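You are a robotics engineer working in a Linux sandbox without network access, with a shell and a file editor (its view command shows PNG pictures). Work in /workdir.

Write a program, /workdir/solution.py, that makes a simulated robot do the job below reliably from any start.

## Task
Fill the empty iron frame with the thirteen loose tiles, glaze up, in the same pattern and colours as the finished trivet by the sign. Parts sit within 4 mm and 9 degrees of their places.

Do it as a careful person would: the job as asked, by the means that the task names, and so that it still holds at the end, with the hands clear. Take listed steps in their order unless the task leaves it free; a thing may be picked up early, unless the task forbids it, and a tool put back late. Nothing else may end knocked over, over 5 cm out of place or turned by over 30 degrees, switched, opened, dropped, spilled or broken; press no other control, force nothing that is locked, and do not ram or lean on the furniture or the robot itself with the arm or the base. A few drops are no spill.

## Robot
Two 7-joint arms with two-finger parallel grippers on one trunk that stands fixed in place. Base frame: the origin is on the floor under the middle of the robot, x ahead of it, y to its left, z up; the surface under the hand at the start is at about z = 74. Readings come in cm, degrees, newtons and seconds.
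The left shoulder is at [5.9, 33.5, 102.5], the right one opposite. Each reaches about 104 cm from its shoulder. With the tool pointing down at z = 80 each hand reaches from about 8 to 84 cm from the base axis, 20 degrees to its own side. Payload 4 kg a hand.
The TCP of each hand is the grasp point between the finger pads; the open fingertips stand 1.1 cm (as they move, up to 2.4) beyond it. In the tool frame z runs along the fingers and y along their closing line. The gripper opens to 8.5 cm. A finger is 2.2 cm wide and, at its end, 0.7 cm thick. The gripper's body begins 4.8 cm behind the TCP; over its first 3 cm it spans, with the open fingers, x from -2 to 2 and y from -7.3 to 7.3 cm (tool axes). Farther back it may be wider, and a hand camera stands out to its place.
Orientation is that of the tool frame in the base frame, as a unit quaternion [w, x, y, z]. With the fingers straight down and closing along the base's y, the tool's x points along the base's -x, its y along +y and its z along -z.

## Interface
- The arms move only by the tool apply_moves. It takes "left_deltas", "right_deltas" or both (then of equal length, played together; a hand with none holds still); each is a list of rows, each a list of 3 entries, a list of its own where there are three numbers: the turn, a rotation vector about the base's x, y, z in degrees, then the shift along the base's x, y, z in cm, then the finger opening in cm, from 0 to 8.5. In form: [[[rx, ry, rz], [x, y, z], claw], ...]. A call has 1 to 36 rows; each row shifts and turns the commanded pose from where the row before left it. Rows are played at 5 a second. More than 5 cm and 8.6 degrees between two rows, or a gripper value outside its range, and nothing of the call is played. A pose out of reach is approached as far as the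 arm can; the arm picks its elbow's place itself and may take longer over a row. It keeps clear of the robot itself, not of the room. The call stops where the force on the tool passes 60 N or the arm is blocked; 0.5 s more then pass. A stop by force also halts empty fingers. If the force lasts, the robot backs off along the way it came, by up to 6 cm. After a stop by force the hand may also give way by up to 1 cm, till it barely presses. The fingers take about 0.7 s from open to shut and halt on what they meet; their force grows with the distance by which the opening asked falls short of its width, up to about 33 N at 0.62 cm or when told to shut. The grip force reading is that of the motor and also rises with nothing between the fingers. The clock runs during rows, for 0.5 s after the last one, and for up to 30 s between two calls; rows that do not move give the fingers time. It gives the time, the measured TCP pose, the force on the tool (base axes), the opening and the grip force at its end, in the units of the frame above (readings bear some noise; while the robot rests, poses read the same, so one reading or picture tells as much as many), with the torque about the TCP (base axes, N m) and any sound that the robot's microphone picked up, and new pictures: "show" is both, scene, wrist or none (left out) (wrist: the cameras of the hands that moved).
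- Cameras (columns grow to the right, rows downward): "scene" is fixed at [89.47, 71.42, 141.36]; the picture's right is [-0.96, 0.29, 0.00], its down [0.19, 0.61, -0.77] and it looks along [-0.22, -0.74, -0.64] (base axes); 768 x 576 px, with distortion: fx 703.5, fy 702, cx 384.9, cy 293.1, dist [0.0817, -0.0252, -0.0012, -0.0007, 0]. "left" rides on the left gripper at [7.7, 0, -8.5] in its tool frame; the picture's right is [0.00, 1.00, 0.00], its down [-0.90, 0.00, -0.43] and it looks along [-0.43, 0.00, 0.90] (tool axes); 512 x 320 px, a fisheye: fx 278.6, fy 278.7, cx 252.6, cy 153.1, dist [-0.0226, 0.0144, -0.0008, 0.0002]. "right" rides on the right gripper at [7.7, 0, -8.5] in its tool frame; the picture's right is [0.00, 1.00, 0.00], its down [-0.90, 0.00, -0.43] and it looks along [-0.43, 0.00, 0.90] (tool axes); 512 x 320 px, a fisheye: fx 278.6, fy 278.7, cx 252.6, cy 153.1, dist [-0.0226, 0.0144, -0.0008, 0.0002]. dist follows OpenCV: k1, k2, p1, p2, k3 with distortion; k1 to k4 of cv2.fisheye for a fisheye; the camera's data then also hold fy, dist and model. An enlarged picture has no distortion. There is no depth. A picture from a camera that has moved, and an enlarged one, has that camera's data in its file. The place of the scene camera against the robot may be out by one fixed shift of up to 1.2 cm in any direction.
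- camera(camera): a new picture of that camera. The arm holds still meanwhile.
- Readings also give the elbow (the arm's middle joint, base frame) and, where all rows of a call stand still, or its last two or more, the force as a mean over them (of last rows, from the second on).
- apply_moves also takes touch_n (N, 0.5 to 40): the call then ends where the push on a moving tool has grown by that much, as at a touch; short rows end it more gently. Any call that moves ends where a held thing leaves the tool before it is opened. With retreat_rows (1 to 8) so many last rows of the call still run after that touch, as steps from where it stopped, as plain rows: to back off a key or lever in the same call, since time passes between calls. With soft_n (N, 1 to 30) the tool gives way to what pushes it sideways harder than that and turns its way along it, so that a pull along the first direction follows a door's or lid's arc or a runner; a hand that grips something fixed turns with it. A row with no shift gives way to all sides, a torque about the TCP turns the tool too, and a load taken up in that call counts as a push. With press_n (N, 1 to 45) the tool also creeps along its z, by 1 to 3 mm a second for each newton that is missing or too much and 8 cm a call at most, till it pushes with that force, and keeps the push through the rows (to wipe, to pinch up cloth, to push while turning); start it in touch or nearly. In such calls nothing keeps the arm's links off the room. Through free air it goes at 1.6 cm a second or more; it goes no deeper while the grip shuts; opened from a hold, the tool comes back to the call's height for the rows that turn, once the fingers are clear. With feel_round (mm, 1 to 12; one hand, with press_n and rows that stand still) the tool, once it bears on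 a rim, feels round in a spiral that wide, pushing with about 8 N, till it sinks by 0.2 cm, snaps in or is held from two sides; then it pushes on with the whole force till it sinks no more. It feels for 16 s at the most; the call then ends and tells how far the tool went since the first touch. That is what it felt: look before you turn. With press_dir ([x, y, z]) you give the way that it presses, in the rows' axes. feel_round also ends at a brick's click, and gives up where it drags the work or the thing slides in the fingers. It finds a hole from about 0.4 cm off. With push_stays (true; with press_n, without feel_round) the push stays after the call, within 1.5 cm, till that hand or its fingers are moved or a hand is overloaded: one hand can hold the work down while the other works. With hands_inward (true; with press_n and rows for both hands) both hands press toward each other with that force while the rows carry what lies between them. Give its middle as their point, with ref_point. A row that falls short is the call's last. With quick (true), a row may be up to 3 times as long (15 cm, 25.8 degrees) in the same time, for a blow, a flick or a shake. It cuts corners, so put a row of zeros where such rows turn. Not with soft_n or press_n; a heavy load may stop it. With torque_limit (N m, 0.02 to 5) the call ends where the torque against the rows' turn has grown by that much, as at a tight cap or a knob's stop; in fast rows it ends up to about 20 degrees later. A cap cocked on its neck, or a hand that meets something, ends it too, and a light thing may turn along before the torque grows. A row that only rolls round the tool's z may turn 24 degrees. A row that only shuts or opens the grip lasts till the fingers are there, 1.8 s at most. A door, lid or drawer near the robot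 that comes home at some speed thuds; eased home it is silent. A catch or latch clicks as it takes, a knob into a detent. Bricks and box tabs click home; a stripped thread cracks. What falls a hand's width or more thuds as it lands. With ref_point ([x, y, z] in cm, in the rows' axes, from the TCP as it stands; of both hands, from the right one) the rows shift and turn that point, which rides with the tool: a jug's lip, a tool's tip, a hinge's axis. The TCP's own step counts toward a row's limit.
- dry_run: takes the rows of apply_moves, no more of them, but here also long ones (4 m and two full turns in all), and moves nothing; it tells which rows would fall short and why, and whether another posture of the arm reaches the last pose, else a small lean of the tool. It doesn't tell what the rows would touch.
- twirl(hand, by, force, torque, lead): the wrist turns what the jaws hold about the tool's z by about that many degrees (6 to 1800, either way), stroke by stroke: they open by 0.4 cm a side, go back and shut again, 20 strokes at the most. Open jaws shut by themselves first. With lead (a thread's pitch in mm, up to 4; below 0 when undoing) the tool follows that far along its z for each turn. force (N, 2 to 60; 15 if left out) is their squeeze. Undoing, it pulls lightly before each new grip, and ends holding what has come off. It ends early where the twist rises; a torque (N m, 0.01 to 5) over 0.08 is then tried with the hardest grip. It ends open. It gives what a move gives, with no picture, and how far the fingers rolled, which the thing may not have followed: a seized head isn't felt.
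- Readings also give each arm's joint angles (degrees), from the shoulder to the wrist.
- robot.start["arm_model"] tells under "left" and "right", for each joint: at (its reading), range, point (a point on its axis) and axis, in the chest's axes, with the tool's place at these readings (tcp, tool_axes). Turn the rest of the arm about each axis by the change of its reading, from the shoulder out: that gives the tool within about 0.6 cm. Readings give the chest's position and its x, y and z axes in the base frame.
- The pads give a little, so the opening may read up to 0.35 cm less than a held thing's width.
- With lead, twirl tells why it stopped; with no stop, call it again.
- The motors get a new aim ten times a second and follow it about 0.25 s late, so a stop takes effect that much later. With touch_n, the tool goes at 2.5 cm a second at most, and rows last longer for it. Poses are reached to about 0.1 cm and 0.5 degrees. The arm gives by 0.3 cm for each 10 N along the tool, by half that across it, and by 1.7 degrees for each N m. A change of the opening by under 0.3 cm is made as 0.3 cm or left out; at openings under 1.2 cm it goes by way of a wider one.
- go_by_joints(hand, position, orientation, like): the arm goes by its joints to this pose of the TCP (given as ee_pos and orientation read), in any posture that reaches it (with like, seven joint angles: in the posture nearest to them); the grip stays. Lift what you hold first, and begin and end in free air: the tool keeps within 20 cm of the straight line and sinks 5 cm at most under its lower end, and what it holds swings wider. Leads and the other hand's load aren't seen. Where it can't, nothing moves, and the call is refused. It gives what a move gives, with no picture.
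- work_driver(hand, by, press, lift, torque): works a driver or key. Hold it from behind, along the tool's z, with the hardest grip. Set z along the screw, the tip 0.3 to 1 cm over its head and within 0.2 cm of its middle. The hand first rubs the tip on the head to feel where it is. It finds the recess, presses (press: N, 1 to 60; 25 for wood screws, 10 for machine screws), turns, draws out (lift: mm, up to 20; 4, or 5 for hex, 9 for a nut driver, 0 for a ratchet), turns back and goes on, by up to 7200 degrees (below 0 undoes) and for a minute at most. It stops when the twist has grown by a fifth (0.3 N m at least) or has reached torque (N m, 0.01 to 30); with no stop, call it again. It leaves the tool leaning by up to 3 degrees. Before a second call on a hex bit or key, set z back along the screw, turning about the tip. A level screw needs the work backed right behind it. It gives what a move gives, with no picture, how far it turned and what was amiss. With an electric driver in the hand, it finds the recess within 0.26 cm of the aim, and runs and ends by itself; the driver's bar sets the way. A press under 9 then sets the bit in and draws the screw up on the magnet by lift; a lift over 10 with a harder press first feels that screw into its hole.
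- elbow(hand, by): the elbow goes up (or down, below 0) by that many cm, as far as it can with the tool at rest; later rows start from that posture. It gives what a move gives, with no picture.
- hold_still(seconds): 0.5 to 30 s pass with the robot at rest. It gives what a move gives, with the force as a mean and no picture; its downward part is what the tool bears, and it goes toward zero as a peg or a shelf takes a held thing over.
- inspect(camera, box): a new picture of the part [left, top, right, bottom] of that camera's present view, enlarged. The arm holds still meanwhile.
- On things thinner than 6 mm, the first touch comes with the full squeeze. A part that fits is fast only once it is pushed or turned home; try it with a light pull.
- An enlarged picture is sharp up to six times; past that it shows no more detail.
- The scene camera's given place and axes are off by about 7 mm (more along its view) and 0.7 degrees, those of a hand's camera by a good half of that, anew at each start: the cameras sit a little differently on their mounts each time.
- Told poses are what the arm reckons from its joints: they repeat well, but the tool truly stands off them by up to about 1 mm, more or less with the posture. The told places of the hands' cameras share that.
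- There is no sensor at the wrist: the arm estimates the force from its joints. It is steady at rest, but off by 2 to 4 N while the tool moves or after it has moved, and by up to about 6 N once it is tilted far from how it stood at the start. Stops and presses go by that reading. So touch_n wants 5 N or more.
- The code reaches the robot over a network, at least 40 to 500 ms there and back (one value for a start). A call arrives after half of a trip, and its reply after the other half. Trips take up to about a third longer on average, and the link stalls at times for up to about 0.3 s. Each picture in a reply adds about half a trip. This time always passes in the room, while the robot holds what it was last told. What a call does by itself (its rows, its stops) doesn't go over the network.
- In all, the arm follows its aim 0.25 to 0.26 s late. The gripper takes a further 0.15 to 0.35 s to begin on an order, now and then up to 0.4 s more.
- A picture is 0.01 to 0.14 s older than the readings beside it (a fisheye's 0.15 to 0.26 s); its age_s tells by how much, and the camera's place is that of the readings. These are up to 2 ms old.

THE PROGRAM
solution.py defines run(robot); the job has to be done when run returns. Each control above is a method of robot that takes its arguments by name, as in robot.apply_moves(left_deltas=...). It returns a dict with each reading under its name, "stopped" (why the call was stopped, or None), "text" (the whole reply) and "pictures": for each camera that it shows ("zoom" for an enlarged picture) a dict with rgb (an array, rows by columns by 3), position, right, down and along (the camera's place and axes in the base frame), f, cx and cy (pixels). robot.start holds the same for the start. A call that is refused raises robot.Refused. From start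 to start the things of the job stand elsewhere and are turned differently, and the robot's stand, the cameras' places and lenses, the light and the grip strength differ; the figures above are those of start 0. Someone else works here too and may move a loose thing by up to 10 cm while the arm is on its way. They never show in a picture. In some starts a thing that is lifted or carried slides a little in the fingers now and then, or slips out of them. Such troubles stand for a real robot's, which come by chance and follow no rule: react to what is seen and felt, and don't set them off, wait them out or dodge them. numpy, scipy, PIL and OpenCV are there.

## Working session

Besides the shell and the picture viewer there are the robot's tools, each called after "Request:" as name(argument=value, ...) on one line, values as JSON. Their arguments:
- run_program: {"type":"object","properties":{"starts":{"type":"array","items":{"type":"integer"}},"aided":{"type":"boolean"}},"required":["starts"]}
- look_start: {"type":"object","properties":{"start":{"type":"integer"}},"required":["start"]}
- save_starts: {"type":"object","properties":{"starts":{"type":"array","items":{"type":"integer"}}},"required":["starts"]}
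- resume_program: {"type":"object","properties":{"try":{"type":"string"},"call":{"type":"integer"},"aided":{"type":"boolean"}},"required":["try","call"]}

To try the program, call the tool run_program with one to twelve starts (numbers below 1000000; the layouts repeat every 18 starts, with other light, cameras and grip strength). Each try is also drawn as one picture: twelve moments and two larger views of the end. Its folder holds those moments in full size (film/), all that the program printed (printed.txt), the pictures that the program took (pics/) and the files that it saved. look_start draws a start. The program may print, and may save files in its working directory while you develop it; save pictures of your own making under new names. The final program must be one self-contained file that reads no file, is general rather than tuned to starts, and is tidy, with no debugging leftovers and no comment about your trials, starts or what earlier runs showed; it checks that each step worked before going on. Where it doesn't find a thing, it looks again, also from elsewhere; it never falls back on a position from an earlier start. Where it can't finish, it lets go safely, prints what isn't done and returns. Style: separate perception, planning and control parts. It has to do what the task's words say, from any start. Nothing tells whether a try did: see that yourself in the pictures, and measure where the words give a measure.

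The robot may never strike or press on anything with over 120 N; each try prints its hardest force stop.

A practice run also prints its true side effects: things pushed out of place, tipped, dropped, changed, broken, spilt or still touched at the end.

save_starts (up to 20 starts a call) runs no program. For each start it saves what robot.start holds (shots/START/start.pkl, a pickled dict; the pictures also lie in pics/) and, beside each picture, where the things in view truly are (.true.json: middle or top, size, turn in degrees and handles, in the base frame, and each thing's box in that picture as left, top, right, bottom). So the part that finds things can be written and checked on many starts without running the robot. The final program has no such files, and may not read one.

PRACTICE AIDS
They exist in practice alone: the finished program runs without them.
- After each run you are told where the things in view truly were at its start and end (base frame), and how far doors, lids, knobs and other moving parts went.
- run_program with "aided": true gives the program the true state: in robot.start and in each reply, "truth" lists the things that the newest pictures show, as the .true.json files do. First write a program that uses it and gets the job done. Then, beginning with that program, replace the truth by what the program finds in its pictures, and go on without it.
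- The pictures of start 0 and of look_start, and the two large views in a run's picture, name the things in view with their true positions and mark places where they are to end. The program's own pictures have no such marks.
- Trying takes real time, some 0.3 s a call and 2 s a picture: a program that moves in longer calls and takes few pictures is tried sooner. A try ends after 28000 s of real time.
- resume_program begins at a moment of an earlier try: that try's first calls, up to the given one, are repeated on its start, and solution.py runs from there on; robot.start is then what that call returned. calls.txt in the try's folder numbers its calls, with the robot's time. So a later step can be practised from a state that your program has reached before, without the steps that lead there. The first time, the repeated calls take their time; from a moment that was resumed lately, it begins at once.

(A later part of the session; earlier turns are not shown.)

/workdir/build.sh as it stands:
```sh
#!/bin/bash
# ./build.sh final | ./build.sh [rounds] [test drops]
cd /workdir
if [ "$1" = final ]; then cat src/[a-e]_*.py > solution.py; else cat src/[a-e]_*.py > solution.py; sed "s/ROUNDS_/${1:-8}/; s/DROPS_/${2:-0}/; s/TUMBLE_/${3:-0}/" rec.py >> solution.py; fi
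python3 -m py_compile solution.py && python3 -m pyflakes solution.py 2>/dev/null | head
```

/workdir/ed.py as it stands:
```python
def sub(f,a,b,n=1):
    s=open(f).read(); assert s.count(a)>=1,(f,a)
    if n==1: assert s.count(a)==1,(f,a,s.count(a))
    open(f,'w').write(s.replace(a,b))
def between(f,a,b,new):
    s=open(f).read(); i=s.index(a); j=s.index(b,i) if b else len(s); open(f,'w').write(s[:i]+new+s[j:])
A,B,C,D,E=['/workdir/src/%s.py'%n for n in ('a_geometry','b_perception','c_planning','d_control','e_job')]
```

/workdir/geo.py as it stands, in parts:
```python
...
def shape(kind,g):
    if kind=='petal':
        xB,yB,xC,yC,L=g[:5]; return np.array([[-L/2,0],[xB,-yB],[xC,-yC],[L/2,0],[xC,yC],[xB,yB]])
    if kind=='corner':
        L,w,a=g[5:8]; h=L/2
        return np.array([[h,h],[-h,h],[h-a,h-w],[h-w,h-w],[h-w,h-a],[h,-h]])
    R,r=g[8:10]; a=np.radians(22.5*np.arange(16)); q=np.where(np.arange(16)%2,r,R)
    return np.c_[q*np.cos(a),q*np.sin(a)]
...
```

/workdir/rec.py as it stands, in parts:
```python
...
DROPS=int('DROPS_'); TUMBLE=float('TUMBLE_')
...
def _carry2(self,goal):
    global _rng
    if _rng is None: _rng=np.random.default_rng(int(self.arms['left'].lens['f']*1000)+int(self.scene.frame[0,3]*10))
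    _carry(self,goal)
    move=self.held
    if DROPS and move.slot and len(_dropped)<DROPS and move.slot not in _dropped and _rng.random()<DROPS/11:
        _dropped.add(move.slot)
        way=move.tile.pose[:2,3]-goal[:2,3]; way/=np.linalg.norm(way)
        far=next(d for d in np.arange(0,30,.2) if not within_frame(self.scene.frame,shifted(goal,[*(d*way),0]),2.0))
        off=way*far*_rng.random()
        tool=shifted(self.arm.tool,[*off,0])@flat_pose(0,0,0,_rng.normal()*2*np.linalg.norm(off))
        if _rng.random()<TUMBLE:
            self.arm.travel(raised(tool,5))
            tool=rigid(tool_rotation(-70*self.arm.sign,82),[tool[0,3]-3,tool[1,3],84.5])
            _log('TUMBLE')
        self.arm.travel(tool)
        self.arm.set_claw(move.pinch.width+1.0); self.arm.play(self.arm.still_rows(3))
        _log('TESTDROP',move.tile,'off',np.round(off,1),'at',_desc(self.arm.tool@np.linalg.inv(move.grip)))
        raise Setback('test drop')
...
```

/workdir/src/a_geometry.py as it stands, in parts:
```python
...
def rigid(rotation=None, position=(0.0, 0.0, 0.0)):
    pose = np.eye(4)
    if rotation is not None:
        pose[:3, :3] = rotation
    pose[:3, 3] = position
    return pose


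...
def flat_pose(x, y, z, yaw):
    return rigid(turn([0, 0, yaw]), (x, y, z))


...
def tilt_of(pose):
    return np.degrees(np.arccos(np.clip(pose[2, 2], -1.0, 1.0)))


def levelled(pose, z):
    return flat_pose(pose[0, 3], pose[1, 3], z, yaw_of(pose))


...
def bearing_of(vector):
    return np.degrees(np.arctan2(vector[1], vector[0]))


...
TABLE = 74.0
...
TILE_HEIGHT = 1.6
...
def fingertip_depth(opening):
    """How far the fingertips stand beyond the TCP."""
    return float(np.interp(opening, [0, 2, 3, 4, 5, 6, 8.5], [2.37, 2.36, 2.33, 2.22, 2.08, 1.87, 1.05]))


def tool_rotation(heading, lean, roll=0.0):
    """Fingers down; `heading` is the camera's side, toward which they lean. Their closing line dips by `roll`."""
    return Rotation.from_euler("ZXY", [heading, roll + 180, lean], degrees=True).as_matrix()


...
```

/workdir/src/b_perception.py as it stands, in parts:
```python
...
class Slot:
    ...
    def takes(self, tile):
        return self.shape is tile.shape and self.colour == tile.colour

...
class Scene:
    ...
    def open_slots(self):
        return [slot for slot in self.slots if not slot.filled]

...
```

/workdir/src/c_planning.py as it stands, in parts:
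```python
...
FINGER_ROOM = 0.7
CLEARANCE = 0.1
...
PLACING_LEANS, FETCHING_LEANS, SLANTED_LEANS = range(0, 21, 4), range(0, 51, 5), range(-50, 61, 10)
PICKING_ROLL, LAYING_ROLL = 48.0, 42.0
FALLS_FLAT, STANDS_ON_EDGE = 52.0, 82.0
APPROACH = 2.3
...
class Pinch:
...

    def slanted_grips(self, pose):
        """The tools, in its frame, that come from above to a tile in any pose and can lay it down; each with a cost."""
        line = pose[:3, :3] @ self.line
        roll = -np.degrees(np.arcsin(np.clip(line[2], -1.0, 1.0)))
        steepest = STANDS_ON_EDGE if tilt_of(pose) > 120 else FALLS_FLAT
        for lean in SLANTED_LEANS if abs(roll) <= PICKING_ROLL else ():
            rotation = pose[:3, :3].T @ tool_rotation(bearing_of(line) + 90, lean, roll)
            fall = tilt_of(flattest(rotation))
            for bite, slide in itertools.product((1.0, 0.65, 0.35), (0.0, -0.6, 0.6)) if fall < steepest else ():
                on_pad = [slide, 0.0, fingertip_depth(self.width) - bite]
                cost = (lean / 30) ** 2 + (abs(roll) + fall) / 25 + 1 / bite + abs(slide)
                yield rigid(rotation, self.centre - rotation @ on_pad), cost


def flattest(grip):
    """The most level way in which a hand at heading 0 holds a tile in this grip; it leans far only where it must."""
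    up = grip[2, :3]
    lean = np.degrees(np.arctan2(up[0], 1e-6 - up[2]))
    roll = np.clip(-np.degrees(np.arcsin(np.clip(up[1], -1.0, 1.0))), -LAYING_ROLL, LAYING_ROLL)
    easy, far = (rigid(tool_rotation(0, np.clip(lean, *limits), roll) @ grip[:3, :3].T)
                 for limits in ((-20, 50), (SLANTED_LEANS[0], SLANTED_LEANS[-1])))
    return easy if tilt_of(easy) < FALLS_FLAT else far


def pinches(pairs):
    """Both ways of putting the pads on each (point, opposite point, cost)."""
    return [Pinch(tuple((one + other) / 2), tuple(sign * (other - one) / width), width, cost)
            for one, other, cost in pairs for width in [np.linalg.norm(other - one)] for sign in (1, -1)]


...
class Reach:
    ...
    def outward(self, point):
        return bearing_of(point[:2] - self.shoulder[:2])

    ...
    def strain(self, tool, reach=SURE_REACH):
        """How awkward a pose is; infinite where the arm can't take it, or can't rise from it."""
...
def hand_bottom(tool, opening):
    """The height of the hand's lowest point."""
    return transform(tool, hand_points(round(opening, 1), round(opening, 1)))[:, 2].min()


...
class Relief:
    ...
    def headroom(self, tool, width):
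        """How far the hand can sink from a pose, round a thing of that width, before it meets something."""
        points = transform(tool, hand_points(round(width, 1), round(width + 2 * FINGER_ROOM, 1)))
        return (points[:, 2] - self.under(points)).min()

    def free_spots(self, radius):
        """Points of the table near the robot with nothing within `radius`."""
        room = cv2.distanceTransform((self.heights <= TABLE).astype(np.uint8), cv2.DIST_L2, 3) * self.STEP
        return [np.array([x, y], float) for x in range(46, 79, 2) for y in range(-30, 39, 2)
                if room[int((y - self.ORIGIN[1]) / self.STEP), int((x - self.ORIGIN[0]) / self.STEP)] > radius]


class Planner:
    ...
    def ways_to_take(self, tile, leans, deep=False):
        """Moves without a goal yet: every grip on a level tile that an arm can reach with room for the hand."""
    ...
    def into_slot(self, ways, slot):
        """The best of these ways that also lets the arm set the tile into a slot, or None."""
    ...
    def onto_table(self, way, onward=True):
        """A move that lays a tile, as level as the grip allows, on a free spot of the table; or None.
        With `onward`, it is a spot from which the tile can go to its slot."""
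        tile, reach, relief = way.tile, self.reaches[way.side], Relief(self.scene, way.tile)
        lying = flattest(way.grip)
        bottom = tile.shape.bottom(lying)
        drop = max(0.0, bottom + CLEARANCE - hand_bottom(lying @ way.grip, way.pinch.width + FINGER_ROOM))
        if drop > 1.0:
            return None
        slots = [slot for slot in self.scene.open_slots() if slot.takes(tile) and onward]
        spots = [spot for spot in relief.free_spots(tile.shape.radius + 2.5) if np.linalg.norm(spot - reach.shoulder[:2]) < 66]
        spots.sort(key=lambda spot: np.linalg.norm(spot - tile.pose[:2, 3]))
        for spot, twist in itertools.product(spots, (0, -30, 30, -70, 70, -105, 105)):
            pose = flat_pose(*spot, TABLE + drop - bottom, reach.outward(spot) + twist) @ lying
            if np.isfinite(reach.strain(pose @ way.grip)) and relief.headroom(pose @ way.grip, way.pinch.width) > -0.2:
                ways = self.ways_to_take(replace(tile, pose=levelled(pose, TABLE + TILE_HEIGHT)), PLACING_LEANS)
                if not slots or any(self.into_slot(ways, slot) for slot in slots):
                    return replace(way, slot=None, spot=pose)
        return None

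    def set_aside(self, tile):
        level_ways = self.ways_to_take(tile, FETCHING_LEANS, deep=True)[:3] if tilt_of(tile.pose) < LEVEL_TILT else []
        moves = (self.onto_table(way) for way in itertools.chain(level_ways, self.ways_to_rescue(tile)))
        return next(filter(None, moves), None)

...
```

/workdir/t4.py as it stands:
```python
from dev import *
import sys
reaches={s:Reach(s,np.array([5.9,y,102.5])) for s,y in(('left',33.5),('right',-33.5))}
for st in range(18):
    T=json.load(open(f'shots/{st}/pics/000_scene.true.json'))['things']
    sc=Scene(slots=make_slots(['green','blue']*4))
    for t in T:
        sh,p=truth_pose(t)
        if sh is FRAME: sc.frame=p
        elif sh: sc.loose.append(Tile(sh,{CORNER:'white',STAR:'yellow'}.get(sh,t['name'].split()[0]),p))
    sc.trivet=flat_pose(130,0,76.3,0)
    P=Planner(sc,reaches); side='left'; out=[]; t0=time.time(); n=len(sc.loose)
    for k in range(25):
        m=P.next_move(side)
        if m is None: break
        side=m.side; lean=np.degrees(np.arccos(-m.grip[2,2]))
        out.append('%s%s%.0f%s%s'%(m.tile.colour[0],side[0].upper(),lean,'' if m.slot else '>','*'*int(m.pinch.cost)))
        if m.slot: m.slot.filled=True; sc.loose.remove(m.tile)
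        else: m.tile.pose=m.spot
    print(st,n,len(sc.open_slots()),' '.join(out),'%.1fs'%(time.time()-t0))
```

```bash
cd /workdir && cp -r src tmp/src_v4 && cat > tmp/e4.py <<'EOF'
from ed import *
between(C,'    def slanted_grips(','def pinches(','''    def slanted_grips(self, pose):
        """The tools, in its frame, that come from above to a tile in any pose and can lay it down; each with a cost."""
        line = pose[:3, :3] @ self.line
        roll = -np.degrees(np.arcsin(np.clip(line[2], -1.0, 1.0)))
        centre = self.centre if tilt_of(pose) < FACE_DOWN else np.append(self.centre[:2], -TILE_HEIGHT / 2)
        for lean in SLANTED_LEANS if abs(roll) <= PICKING_ROLL else ():
            rotation = pose[:3, :3].T @ tool_rotation(bearing_of(line) + 90, lean, roll)
            for lying in lyings(rotation, pose)[:1]:
                for bite, slide in itertools.product((1.0, 0.65, 0.35), (0.0, -0.6, 0.6)):
                    on_pad = [slide, 0.0, fingertip_depth(self.width) - bite]
                    cost = (lean / 30) ** 2 + (abs(roll) + tilt_of(lying)) / 25 + 1 / bite + abs(slide)
                    yield rigid(rotation, centre - rotation @ on_pad), cost


def lyings(grip, origin):
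    """The poses, flattest first, in which a hand at heading 0 can lay down a tile that it took from `origin`.
    It leans far only where it must. A tile that lay face down may be stood on edge, to be taken again."""
    up = grip[2, :3]
    lean = np.degrees(np.arctan2(up[0], 1e-6 - up[2]))
    roll = np.clip(-np.degrees(np.arcsin(np.clip(up[1], -1.0, 1.0))), -LAYING_ROLL, LAYING_ROLL)
    easy, *far = (rigid(tool_rotation(0, np.clip(lean, *limits), roll) @ grip[:3, :3].T) for limits in LAYING_LEANS)
    steepest = FALLS_FLAT if tilt_of(origin) < FACE_DOWN else STANDS_ON_EDGE
    return [easy] if tilt_of(easy) < FALLS_FLAT else [pose for pose in far if tilt_of(pose) < steepest]


''')
sub(C,'FALLS_FLAT, STANDS_ON_EDGE = 52.0, 82.0','FALLS_FLAT, STANDS_ON_EDGE, FACE_DOWN = 52.0, 92.0, 120.0')
sub(C,'PICKING_ROLL, LAYING_ROLL','LAYING_LEANS = ((-20, 50), (-50, 70), (-45, 65), (-40, 60), (-30, 50))\nPICKING_ROLL, LAYING_ROLL')
between(C,'        lying = flattest(way.grip)','    def set_aside(','''        slots = [slot for slot in self.scene.open_slots() if slot.takes(tile) and onward]
        spots = [spot for spot in relief.free_spots(tile.shape.radius + 2.5) if np.linalg.norm(spot - reach.shoulder[:2]) < 66]
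        spots.sort(key=lambda spot: np.linalg.norm(spot - tile.pose[:2, 3]))
        for lying in lyings(way.grip, tile.pose):
            bottom = tile.shape.bottom(lying)
            drop = max(0.0, bottom + CLEARANCE - hand_bottom(lying @ way.grip, way.pinch.width + FINGER_ROOM))
            for spot, twist in itertools.product(spots if drop < 1.0 else [], (0, -30, 30, -70, 70, -105, 105)):
                pose = flat_pose(*spot, TABLE + drop - bottom, reach.outward(spot) + twist) @ lying
                if np.isfinite(reach.strain(pose @ way.grip)) and relief.headroom(pose @ way.grip, way.pinch.width) > -0.2:
                    ways = self.ways_to_take(replace(tile, pose=levelled(pose, TABLE + TILE_HEIGHT)), PLACING_LEANS)
                    if not slots or any(self.into_slot(ways, slot) for slot in slots):
                        return replace(way, slot=None, spot=pose)
        return None

''')
EOF
PYTHONPATH=. python3 tmp/e4.py; OMP_NUM_THREADS=1 python3 t48.py 0 60 178 v | sed 's/yaw [-0-9.]* //g'
```

```text
0 n=8 blue petal rel (-4.75 2.99 0.58 tilt 150.2) top 79.3 left w 3.7 cost 6.0 tooltilt 1 spot (70.00 18.00 76.67 tilt 80.3) 0.6s
1 n=6 blue petal rel (10.98 -2.02 -2.30 tilt 180.0) top 75.6 left w 3.7 cost 8.5 tooltilt 20 spot (56.00 -8.00 76.99 tilt 90.0) 0.7s
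2 n=3 white corner rel (-7.90 2.79 -0.03 tilt 153.7) top 79.2 left w 1.9 cost 7.9 tooltilt 38 spot (50.00 22.00 76.14 tilt 91.5) 0.4s
3 n=1 white corner rel (10.18 8.48 -1.34 tilt 153.6) top 78.5 left w 1.9 cost 5.0 tooltilt 30 spot (46.00 -4.00 76.50 tilt 73.6) 0.4s
4 n=12 green petal rel (4.62 -4.06 0.71 tilt 179.8) top 78.6 right w 3.8 cost 8.5 tooltilt 20 spot (62.00 -8.00 76.74 tilt 89.8) 0.7s
5 n=10 green petal rel (-3.59 -9.25 -0.18 tilt 174.0) top 77.9 left w 3.7 cost 6.1 tooltilt 20 spot (60.00 18.00 77.17 tilt 84.7) 0.5s
6 n=6 blue petal rel (9.69 -1.17 -2.29 tilt 179.9) top 75.6 right w 3.8 cost 9.9 tooltilt 50 spot (62.00 -8.00 76.79 tilt 80.1) 0.7s
7 n=8 blue petal rel (-6.98 5.09 0.69 tilt 167.6) top 78.9 left w 3.7 cost 6.6 tooltilt 22 spot (68.00 20.00 76.64 tilt 82.1) 0.7s
8 n=4 yellow star rel (3.84 7.55 0.01 tilt 121.7) top 79.3 left w 5.4 cost 5.0 tooltilt 27 spot (70.00 22.00 77.15 tilt 58.8) 2.1s
9 n=11 green petal rel (-1.60 -11.99 -2.29 tilt 179.9) top 75.6 left w 3.7 cost 7.8 tooltilt 30 spot (52.00 6.00 76.57 tilt 85.1) 0.7s
10 n=12 green petal rel (1.45 1.24 0.70 tilt 179.9) top 78.6 right w 3.7 cost 8.5 tooltilt 30 spot (66.00 -8.00 77.13 tilt 80.0) 0.5s
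11 n=1 white corner rel (-4.71 -5.59 0.71 tilt 179.8) top 78.6 left w 1.9 cost 7.8 tooltilt 20 spot (68.00 38.00 78.76 tilt 90.1) 0.5s
12 n=3 white corner rel (-6.03 12.99 -2.29 tilt 179.8) top 75.6 right w 1.9 cost 8.8 tooltilt 40 spot (46.00 12.00 76.14 tilt 89.9) 0.5s
13 n=11 green petal rel (1.09 -10.02 -2.30 tilt 179.9) top 75.6 right w 3.7 cost 8.9 tooltilt 40 spot (54.00 2.00 76.89 tilt 89.9) 1.2s
14 n=10 green petal rel (5.69 -7.20 0.47 tilt 132.6) top 79.1 right w 3.8 cost 4.9 tooltilt 18 spot (54.00 2.00 76.85 tilt 54.3) 1.1s
15 n=9 green petal rel (-0.90 -13.20 -2.29 tilt 179.7) top 75.6 right w 3.7 cost 7.9 tooltilt 20 spot (52.00 2.00 76.99 tilt 90.0) 2.5s
16 n=7 blue petal rel (-6.21 1.67 0.70 tilt 179.7) top 78.6 left w 3.8 cost 8.0 tooltilt 50 spot (70.00 18.00 75.98 tilt 84.9) 0.7s
17 n=10 green petal rel (12.20 -7.37 -2.29 tilt 179.8) top 75.6 right w 3.7 cost 8.1 tooltilt 30 spot (60.00 -8.00 76.57 tilt 84.8) 1.8s
18 n=5 blue petal rel (-9.77 2.24 -2.29 tilt 179.8) top 75.6 left w 3.8 cost 8.6 tooltilt 20 spot (70.00 18.00 76.74 tilt 90.2) 0.9s
19 n=5 blue petal rel (12.28 -10.00 -2.30 tilt 179.9) top 75.6 right w 3.7 cost 7.8 tooltilt 30 spot (56.00 -10.00 76.57 tilt 85.1) 1.0s
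20 n=3 white corner rel (-4.94 -4.83 -0.15 tilt 171.1) top 78.1 right w 1.9 cost 7.9 tooltilt 41 spot (48.00 14.00 78.83 tilt 89.9) 0.3s
21 n=10 green petal rel (4.37 0.06 0.70 tilt 179.9) top 78.6 left w 3.7 cost 8.5 tooltilt 20 spot (56.00 -4.00 76.99 tilt 90.1) 0.6s
22 n=4 yellow star rel (5.04 4.44 0.70 tilt 179.9) top 78.6 right w 5.4 cost 7.0 tooltilt 40 spot (52.00 2.00 77.10 tilt 90.0) 0.7s
23 n=9 green petal rel (-7.05 2.49 0.63 tilt 159.0) top 79.3 left w 3.7 cost 6.3 tooltilt 12 spot (70.00 18.00 76.69 tilt 85.2) 0.4s
24 n=4 yellow star rel (4.54 3.68 0.70 tilt 179.9) top 78.6 right w 5.4 cost 7.0 tooltilt 40 spot (52.00 -2.00 77.11 tilt 89.9) 0.5s
NONE 25 n=2 white corner rel (-6.95 7.08 0.03 tilt 151.6) top 79.2 0.4s
26 n=6 blue petal rel (-12.71 -3.70 -2.30 tilt 179.9) top 75.6 left w 3.7 cost 7.8 tooltilt 20 spot (62.00 18.00 76.99 tilt 90.1) 1.2s
27 n=9 green petal rel (3.88 0.35 0.71 tilt 179.9) top 78.6 right w 3.7 cost 8.8 tooltilt 20 spot (66.00 -8.00 76.99 tilt 89.9) 0.9s
28 n=11 green petal rel (10.10 -5.76 -2.29 tilt 179.8) top 75.6 right w 3.7 cost 7.7 tooltilt 20 spot (60.00 -10.00 76.99 tilt 90.0) 0.7s
29 n=0 white corner rel (-10.80 1.97 -2.29 tilt 179.7) top 75.6 left w 1.9 cost 8.3 tooltilt 20 spot (70.00 34.00 78.76 tilt 90.0) 0.3s
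30 n=3 white corner rel (9.13 -6.78 -0.16 tilt 174.2) top 78.1 right w 1.9 cost 5.7 tooltilt 20 spot (48.00 2.00 78.78 tilt 84.8) 0.3s
31 n=11 green petal rel (9.45 -10.26 -2.29 tilt 179.8) top 75.6 right w 3.7 cost 7.9 tooltilt 20 spot (60.00 -8.00 76.99 tilt 89.9) 1.8s
32 n=2 white corner rel (1.98 5.75 -0.22 tilt 171.0) top 78.5 right w 1.9 cost 9.9 tooltilt 50 spot (58.00 -20.00 78.72 tilt 87.5) 0.4s
33 n=5 blue petal rel (-7.03 -2.13 0.63 tilt 130.7) top 79.8 left w 3.7 cost 5.8 tooltilt 29 spot (68.00 18.00 77.07 tilt 49.5) 1.9s
34 n=0 white corner rel (-13.07 2.65 -1.71 tilt 164.2) top 77.4 left w 1.9 cost 5.5 tooltilt 30 spot (50.00 18.00 76.29 tilt 84.2) 0.4s
35 n=4 yellow star rel (5.03 7.29 0.37 tilt 134.3) top 79.6 left w 5.4 cost 5.5 tooltilt 27 spot (52.00 0.00 78.10 tilt 67.4) 2.5s
36 n=2 white corner rel (8.63 -2.10 -0.94 tilt 140.7) top 79.5 right w 1.9 cost 6.0 tooltilt 0 spot (64.00 -30.00 76.55 tilt 70.7) 0.5s
37 n=9 green petal rel (-10.60 -13.62 -2.30 tilt 179.9) top 75.6 left w 3.7 cost 7.5 tooltilt 20 spot (60.00 18.00 76.99 tilt 90.0) 0.6s
38 n=6 blue petal rel (5.68 6.21 0.71 tilt 179.8) top 78.6 right w 3.7 cost 8.2 tooltilt 50 spot (66.00 -8.00 76.60 tilt 84.8) 0.9s
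39 n=6 blue petal rel (12.02 -6.87 -2.30 tilt 180.0) top 75.6 right w 3.7 cost 7.9 tooltilt 20 spot (60.00 -8.00 76.99 tilt 90.0) 1.0s
40 n=9 green petal rel (5.42 0.29 0.71 tilt 179.8) top 78.6 right w 3.7 cost 8.4 tooltilt 20 spot (66.00 -8.00 76.99 tilt 90.2) 0.9s
41 n=12 green petal rel (12.49 2.83 -2.29 tilt 179.8) top 75.6 right w 3.7 cost 8.3 tooltilt 20 spot (66.00 -10.00 76.99 tilt 90.0) 0.9s
42 n=10 green petal rel (9.81 -4.24 -2.29 tilt 179.8) top 75.6 right w 3.8 cost 8.3 tooltilt 20 spot (66.00 -8.00 76.74 tilt 89.9) 0.9s
43 n=8 blue petal rel (-8.74 -5.80 -1.09 tilt 132.4) top 77.8 left w 3.8 cost 7.3 tooltilt 16 spot (64.00 18.00 76.45 tilt 69.6) 2.1s
44 n=1 white corner rel (12.76 7.12 -2.29 tilt 179.8) top 75.6 right w 1.9 cost 8.4 tooltilt 30 spot (48.00 2.00 76.27 tilt 85.1) 0.6s
45 n=7 blue petal rel (-1.08 2.18 0.70 tilt 171.8) top 78.9 left w 3.7 cost 7.7 tooltilt 41 spot (70.00 18.00 76.50 tilt 91.8) 0.7s
46 n=11 green petal rel (-8.72 -0.52 -0.04 tilt 177.9) top 77.9 left w 4.7 cost 9.4 tooltilt 30 spot (70.00 18.00 76.89 tilt 82.1) 0.9s
47 n=9 green petal rel (8.90 -0.27 -1.17 tilt 136.7) top 77.7 right w 3.8 cost 6.9 tooltilt 18 spot (54.00 -6.00 76.51 tilt 63.9) 1.9s
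48 n=5 blue petal rel (1.94 -5.59 0.70 tilt 179.9) top 78.6 left w 3.7 cost 5.5 tooltilt 20 spot (54.00 2.00 76.65 tilt 90.1) 0.5s
49 n=4 yellow star rel (1.94 1.60 -0.89 tilt 179.8) top 77.0 left w 5.4 cost 8.9 tooltilt 40 spot (54.00 4.00 77.37 tilt 90.1) 0.7s
50 n=10 green petal rel (0.78 -4.15 0.71 tilt 179.8) top 78.6 left w 3.7 cost 8.1 tooltilt 20 spot (54.00 2.00 76.99 tilt 90.2) 0.7s
51 n=12 green petal rel (-4.84 0.87 0.70 tilt 173.1) top 78.8 left w 4.7 cost 9.2 tooltilt 20 spot (66.00 20.00 76.87 tilt 83.2) 1.0s
52 n=8 blue petal rel (11.40 -5.15 -2.29 tilt 179.8) top 75.6 left w 3.7 cost 8.3 tooltilt 20 spot (48.00 -14.00 76.99 tilt 90.1) 1.3s
53 n=0 white corner rel (-7.75 -5.51 -0.12 tilt 145.1) top 78.9 left w 1.9 cost 6.4 tooltilt 22 spot (62.00 36.00 76.55 tilt 70.6) 0.4s
54 n=2 white corner rel (13.22 0.91 -2.29 tilt 179.8) top 75.6 right w 1.9 cost 8.9 tooltilt 40 spot (52.00 0.00 78.66 tilt 90.0) 0.5s
55 n=10 green petal rel (-0.40 4.26 0.71 tilt 175.2) top 78.8 right w 3.8 cost 8.8 tooltilt 20 spot (66.00 -8.00 76.79 tilt 86.7) 0.8s
56 n=9 green petal rel (-4.23 -5.45 0.70 tilt 180.0) top 78.6 left w 3.7 cost 8.0 tooltilt 30 spot (52.00 4.00 76.57 tilt 85.0) 1.1s
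57 n=8 blue petal rel (13.21 -11.76 -2.29 tilt 179.8) top 75.6 right w 3.7 cost 7.5 tooltilt 20 spot (52.00 -2.00 76.99 tilt 90.1) 0.7s
58 n=4 yellow star rel (12.02 7.46 -2.30 tilt 179.9) top 75.6 left w 5.4 cost 8.8 tooltilt 40 spot (56.00 0.00 77.37 tilt 89.9) 0.5s
59 n=7 blue petal rel (-12.50 -2.63 -0.70 tilt 179.9) top 77.2 left w 4.7 cost 7.9 tooltilt 30 spot (58.00 16.00 76.59 tilt 85.1) 0.6s
[(('corner', np.False_, False), 1), (('corner', np.False_, True), 10), (('corner', np.True_, True), 3), (('petal', np.False_, True), 26), (('petal', np.True_, True), 14), (('star', np.False_, True), 3), (('star', np.True_, True), 3)]
```

```bash
cd /workdir && cat > tmp/e5.py <<'EOF'
from ed import *
sub(C,"(abs(roll) + tilt_of(lying)) / 25 + 1 / bite","abs(roll) / 25 + (tilt_of(lying) / 35) ** 2 + 1 / bite")
sub('rec.py',"_rng.random()<DROPS/11","_rng.random()<max(DROPS,2.2)/11")
EOF
PYTHONPATH=. python3 tmp/e5.py; (OMP_NUM_THREADS=1 python3 t48.py 100 180 178 | tail -8 > tmp/o1.txt; OMP_NUM_THREADS=1 python3 t48.py 100 180 88 | tail -12 >> tmp/o1.txt) & (OMP_NUM_THREADS=1 python3 t27.py 0 200 | tail -8 > tmp/o2.txt; OMP_NUM_THREADS=1 python3 t4.py | cut -c1-150 >> tmp/o2.txt); wait; cat tmp/o1.txt tmp/o2.txt; ./build.sh 14 0 0
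```

```text
NONE 130 n=5 blue petal rel (9.53 -10.22 -1.56 yaw -82.7 tilt 153.3) top 77.1 1.7s
NONE 145 n=7 blue petal rel (6.01 -7.66 -0.55 yaw 136.3 tilt 89.9) top 77.8 5.3s
NONE 152 n=2 white corner rel (-12.19 -5.88 -1.68 yaw 52.9 tilt 163.5) top 77.5 0.4s
NONE 162 n=0 white corner rel (-2.89 4.46 -0.39 yaw 46.0 tilt 166.3) top 78.6 0.2s
NONE 171 n=1 white corner rel (13.46 12.98 -0.86 yaw 51.7 tilt 163.8) top 78.1 0.2s
NONE 173 n=0 white corner rel (6.28 9.34 -1.25 yaw 44.3 tilt 143.9) top 78.1 0.3s
NONE 174 n=11 green petal rel (-6.44 9.79 -2.29 yaw -31.8 tilt 179.8) top 75.6 0.7s
[(('corner', np.False_, False), 4), (('corner', np.False_, True), 12), (('corner', np.True_, False), 1), (('corner', np.True_, True), 5), (('petal', np.False_, False), 3), (('petal', np.False_, True), 23), (('petal', np.True_, True), 29), (('star', np.False_, True), 2), (('star', np.True_, True), 1)]
NONE 145 n=7 blue petal rel (6.01 -7.66 -0.66 yaw -156.4 tilt 90.1) top 77.7 3.5s
NONE 63 n=7 blue petal rel (9.34 -6.11 -0.60 yaw -112.9 tilt 85.5) top 77.7 miss [12.8 22.1  1.3 85.5] 4.0s
NONE 173 n=0 white corner rel (2.72 8.13 0.96 yaw 126.9 tilt 43.3) top 79.2 miss [ 8.2 36.9  0.3 43.3] 3.3s
Counter({True: 186, 'skip': 12, False: 2})
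0 13 0 wL0 wL20 wR12 wR12 yR16 bR0 bL8 bL0 bL16 gL0 gL8 gL16 gR0 3.4s
1 13 0 wL0 wL16 wR0 wR20 yR35> yR4 bR0 bR0 bL4 bL0 gL0 gL0 gR0 gR0 5.0s
2 13 0 wL0 wL12 wR8 wR8 yR12 bR0 bR0 bL0 bL8 gL0 gL8 gL12 gR0 3.7s
3 13 0 wL0 wR0 wR12 wL30> wL12 yL25> yL0 bL0 bL0 bL4 bR0 gR0 gL0 gL4 gL8 4.2s
4 13 0 wL0 wL16 wR0 wR35> wR4 yR16 bR0 bR12 bL0 bL0 gL0 gL0 gL8 gR0 4.3s
5 13 0 wL0 wL8 wR4 wR12 yR20 bR4 bR16 bL0 bL8 gL0 gL8 gL0 gR16 3.8s
6 13 0 wL0 wL20 wR0 wR12 yR16 bR0 bR0 bL0 bL0 gL0 gL0 gL16 gR0 3.7s
7 13 0 wL0 wL16 wR0 wR12 yR20 bR0 bR4 bL0 bL4 gL0 gL4 gL4 gR0 3.9s
8 13 0 wL0 wL8 wR8 wR4 yR20 bR0 bR0 bL0 bL4 gL0 gL4 gL20 gR0 3.9s
9 13 0 wL0 wL20 wR0 wR12 yR16 bR20 bL0 bL0 bL12 gL0 gL4 gL4 gR16 4.0s
10 13 0 wL0 wL16 wR0 wR50> wR8 yR12 bR0 bL0 bL0 bL0 gL0 gL0 gL8 gR0 3.9s
11 13 0 wL0 wL8 wR0 wR40> wR12 yR16 bR0 bL0 bL0 bL0 gL0 gL4 gL4 gR0 4.7s
12 13 0 wL0 wL16 wR0 wR12 yR25> yR4 bR0 bL0 bL4 bL4 gL0 gL0 gL8 gR0 5.1s
13 13 0 wL0 wL20 wR0 wR16 yR20 bR0 bL0 bL4 bL0 gL0 gL4 gL4 gR0 4.4s
14 13 0 wL0 wL16 wR0 wR30> wR8 yR16 bR0 bR16 bL0 bL8 gL0 gL8 gL12 gR0 4.0s
15 13 0 wL0 wL8 wR0 wR35> wR8 yL20 bL0 bL8 bL0 bR4 gR16 gL0 gL8 gL4 4.8s
16 13 0 wL4 wR0 wL25> wL0 wR25> wR8 yR12 bR0 bR0 bL0 bL8 gL0 gL4 gL8 gR12 4.1s
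17 13 0 wL0 wL16 wR0 wR20 yR16 bR0 bL0 bL0 bL8 gL0 gL0 gL4 gR8 3.7s
Traceback (most recent call last):
  File "/workdir/t48.py", line 33, in <module>
    print(sorted(tot.items()))
          ~~~~~~^^^^^^^^^^^^^
TypeError: '<' not supported between instances of 'str' and 'tuple'
```

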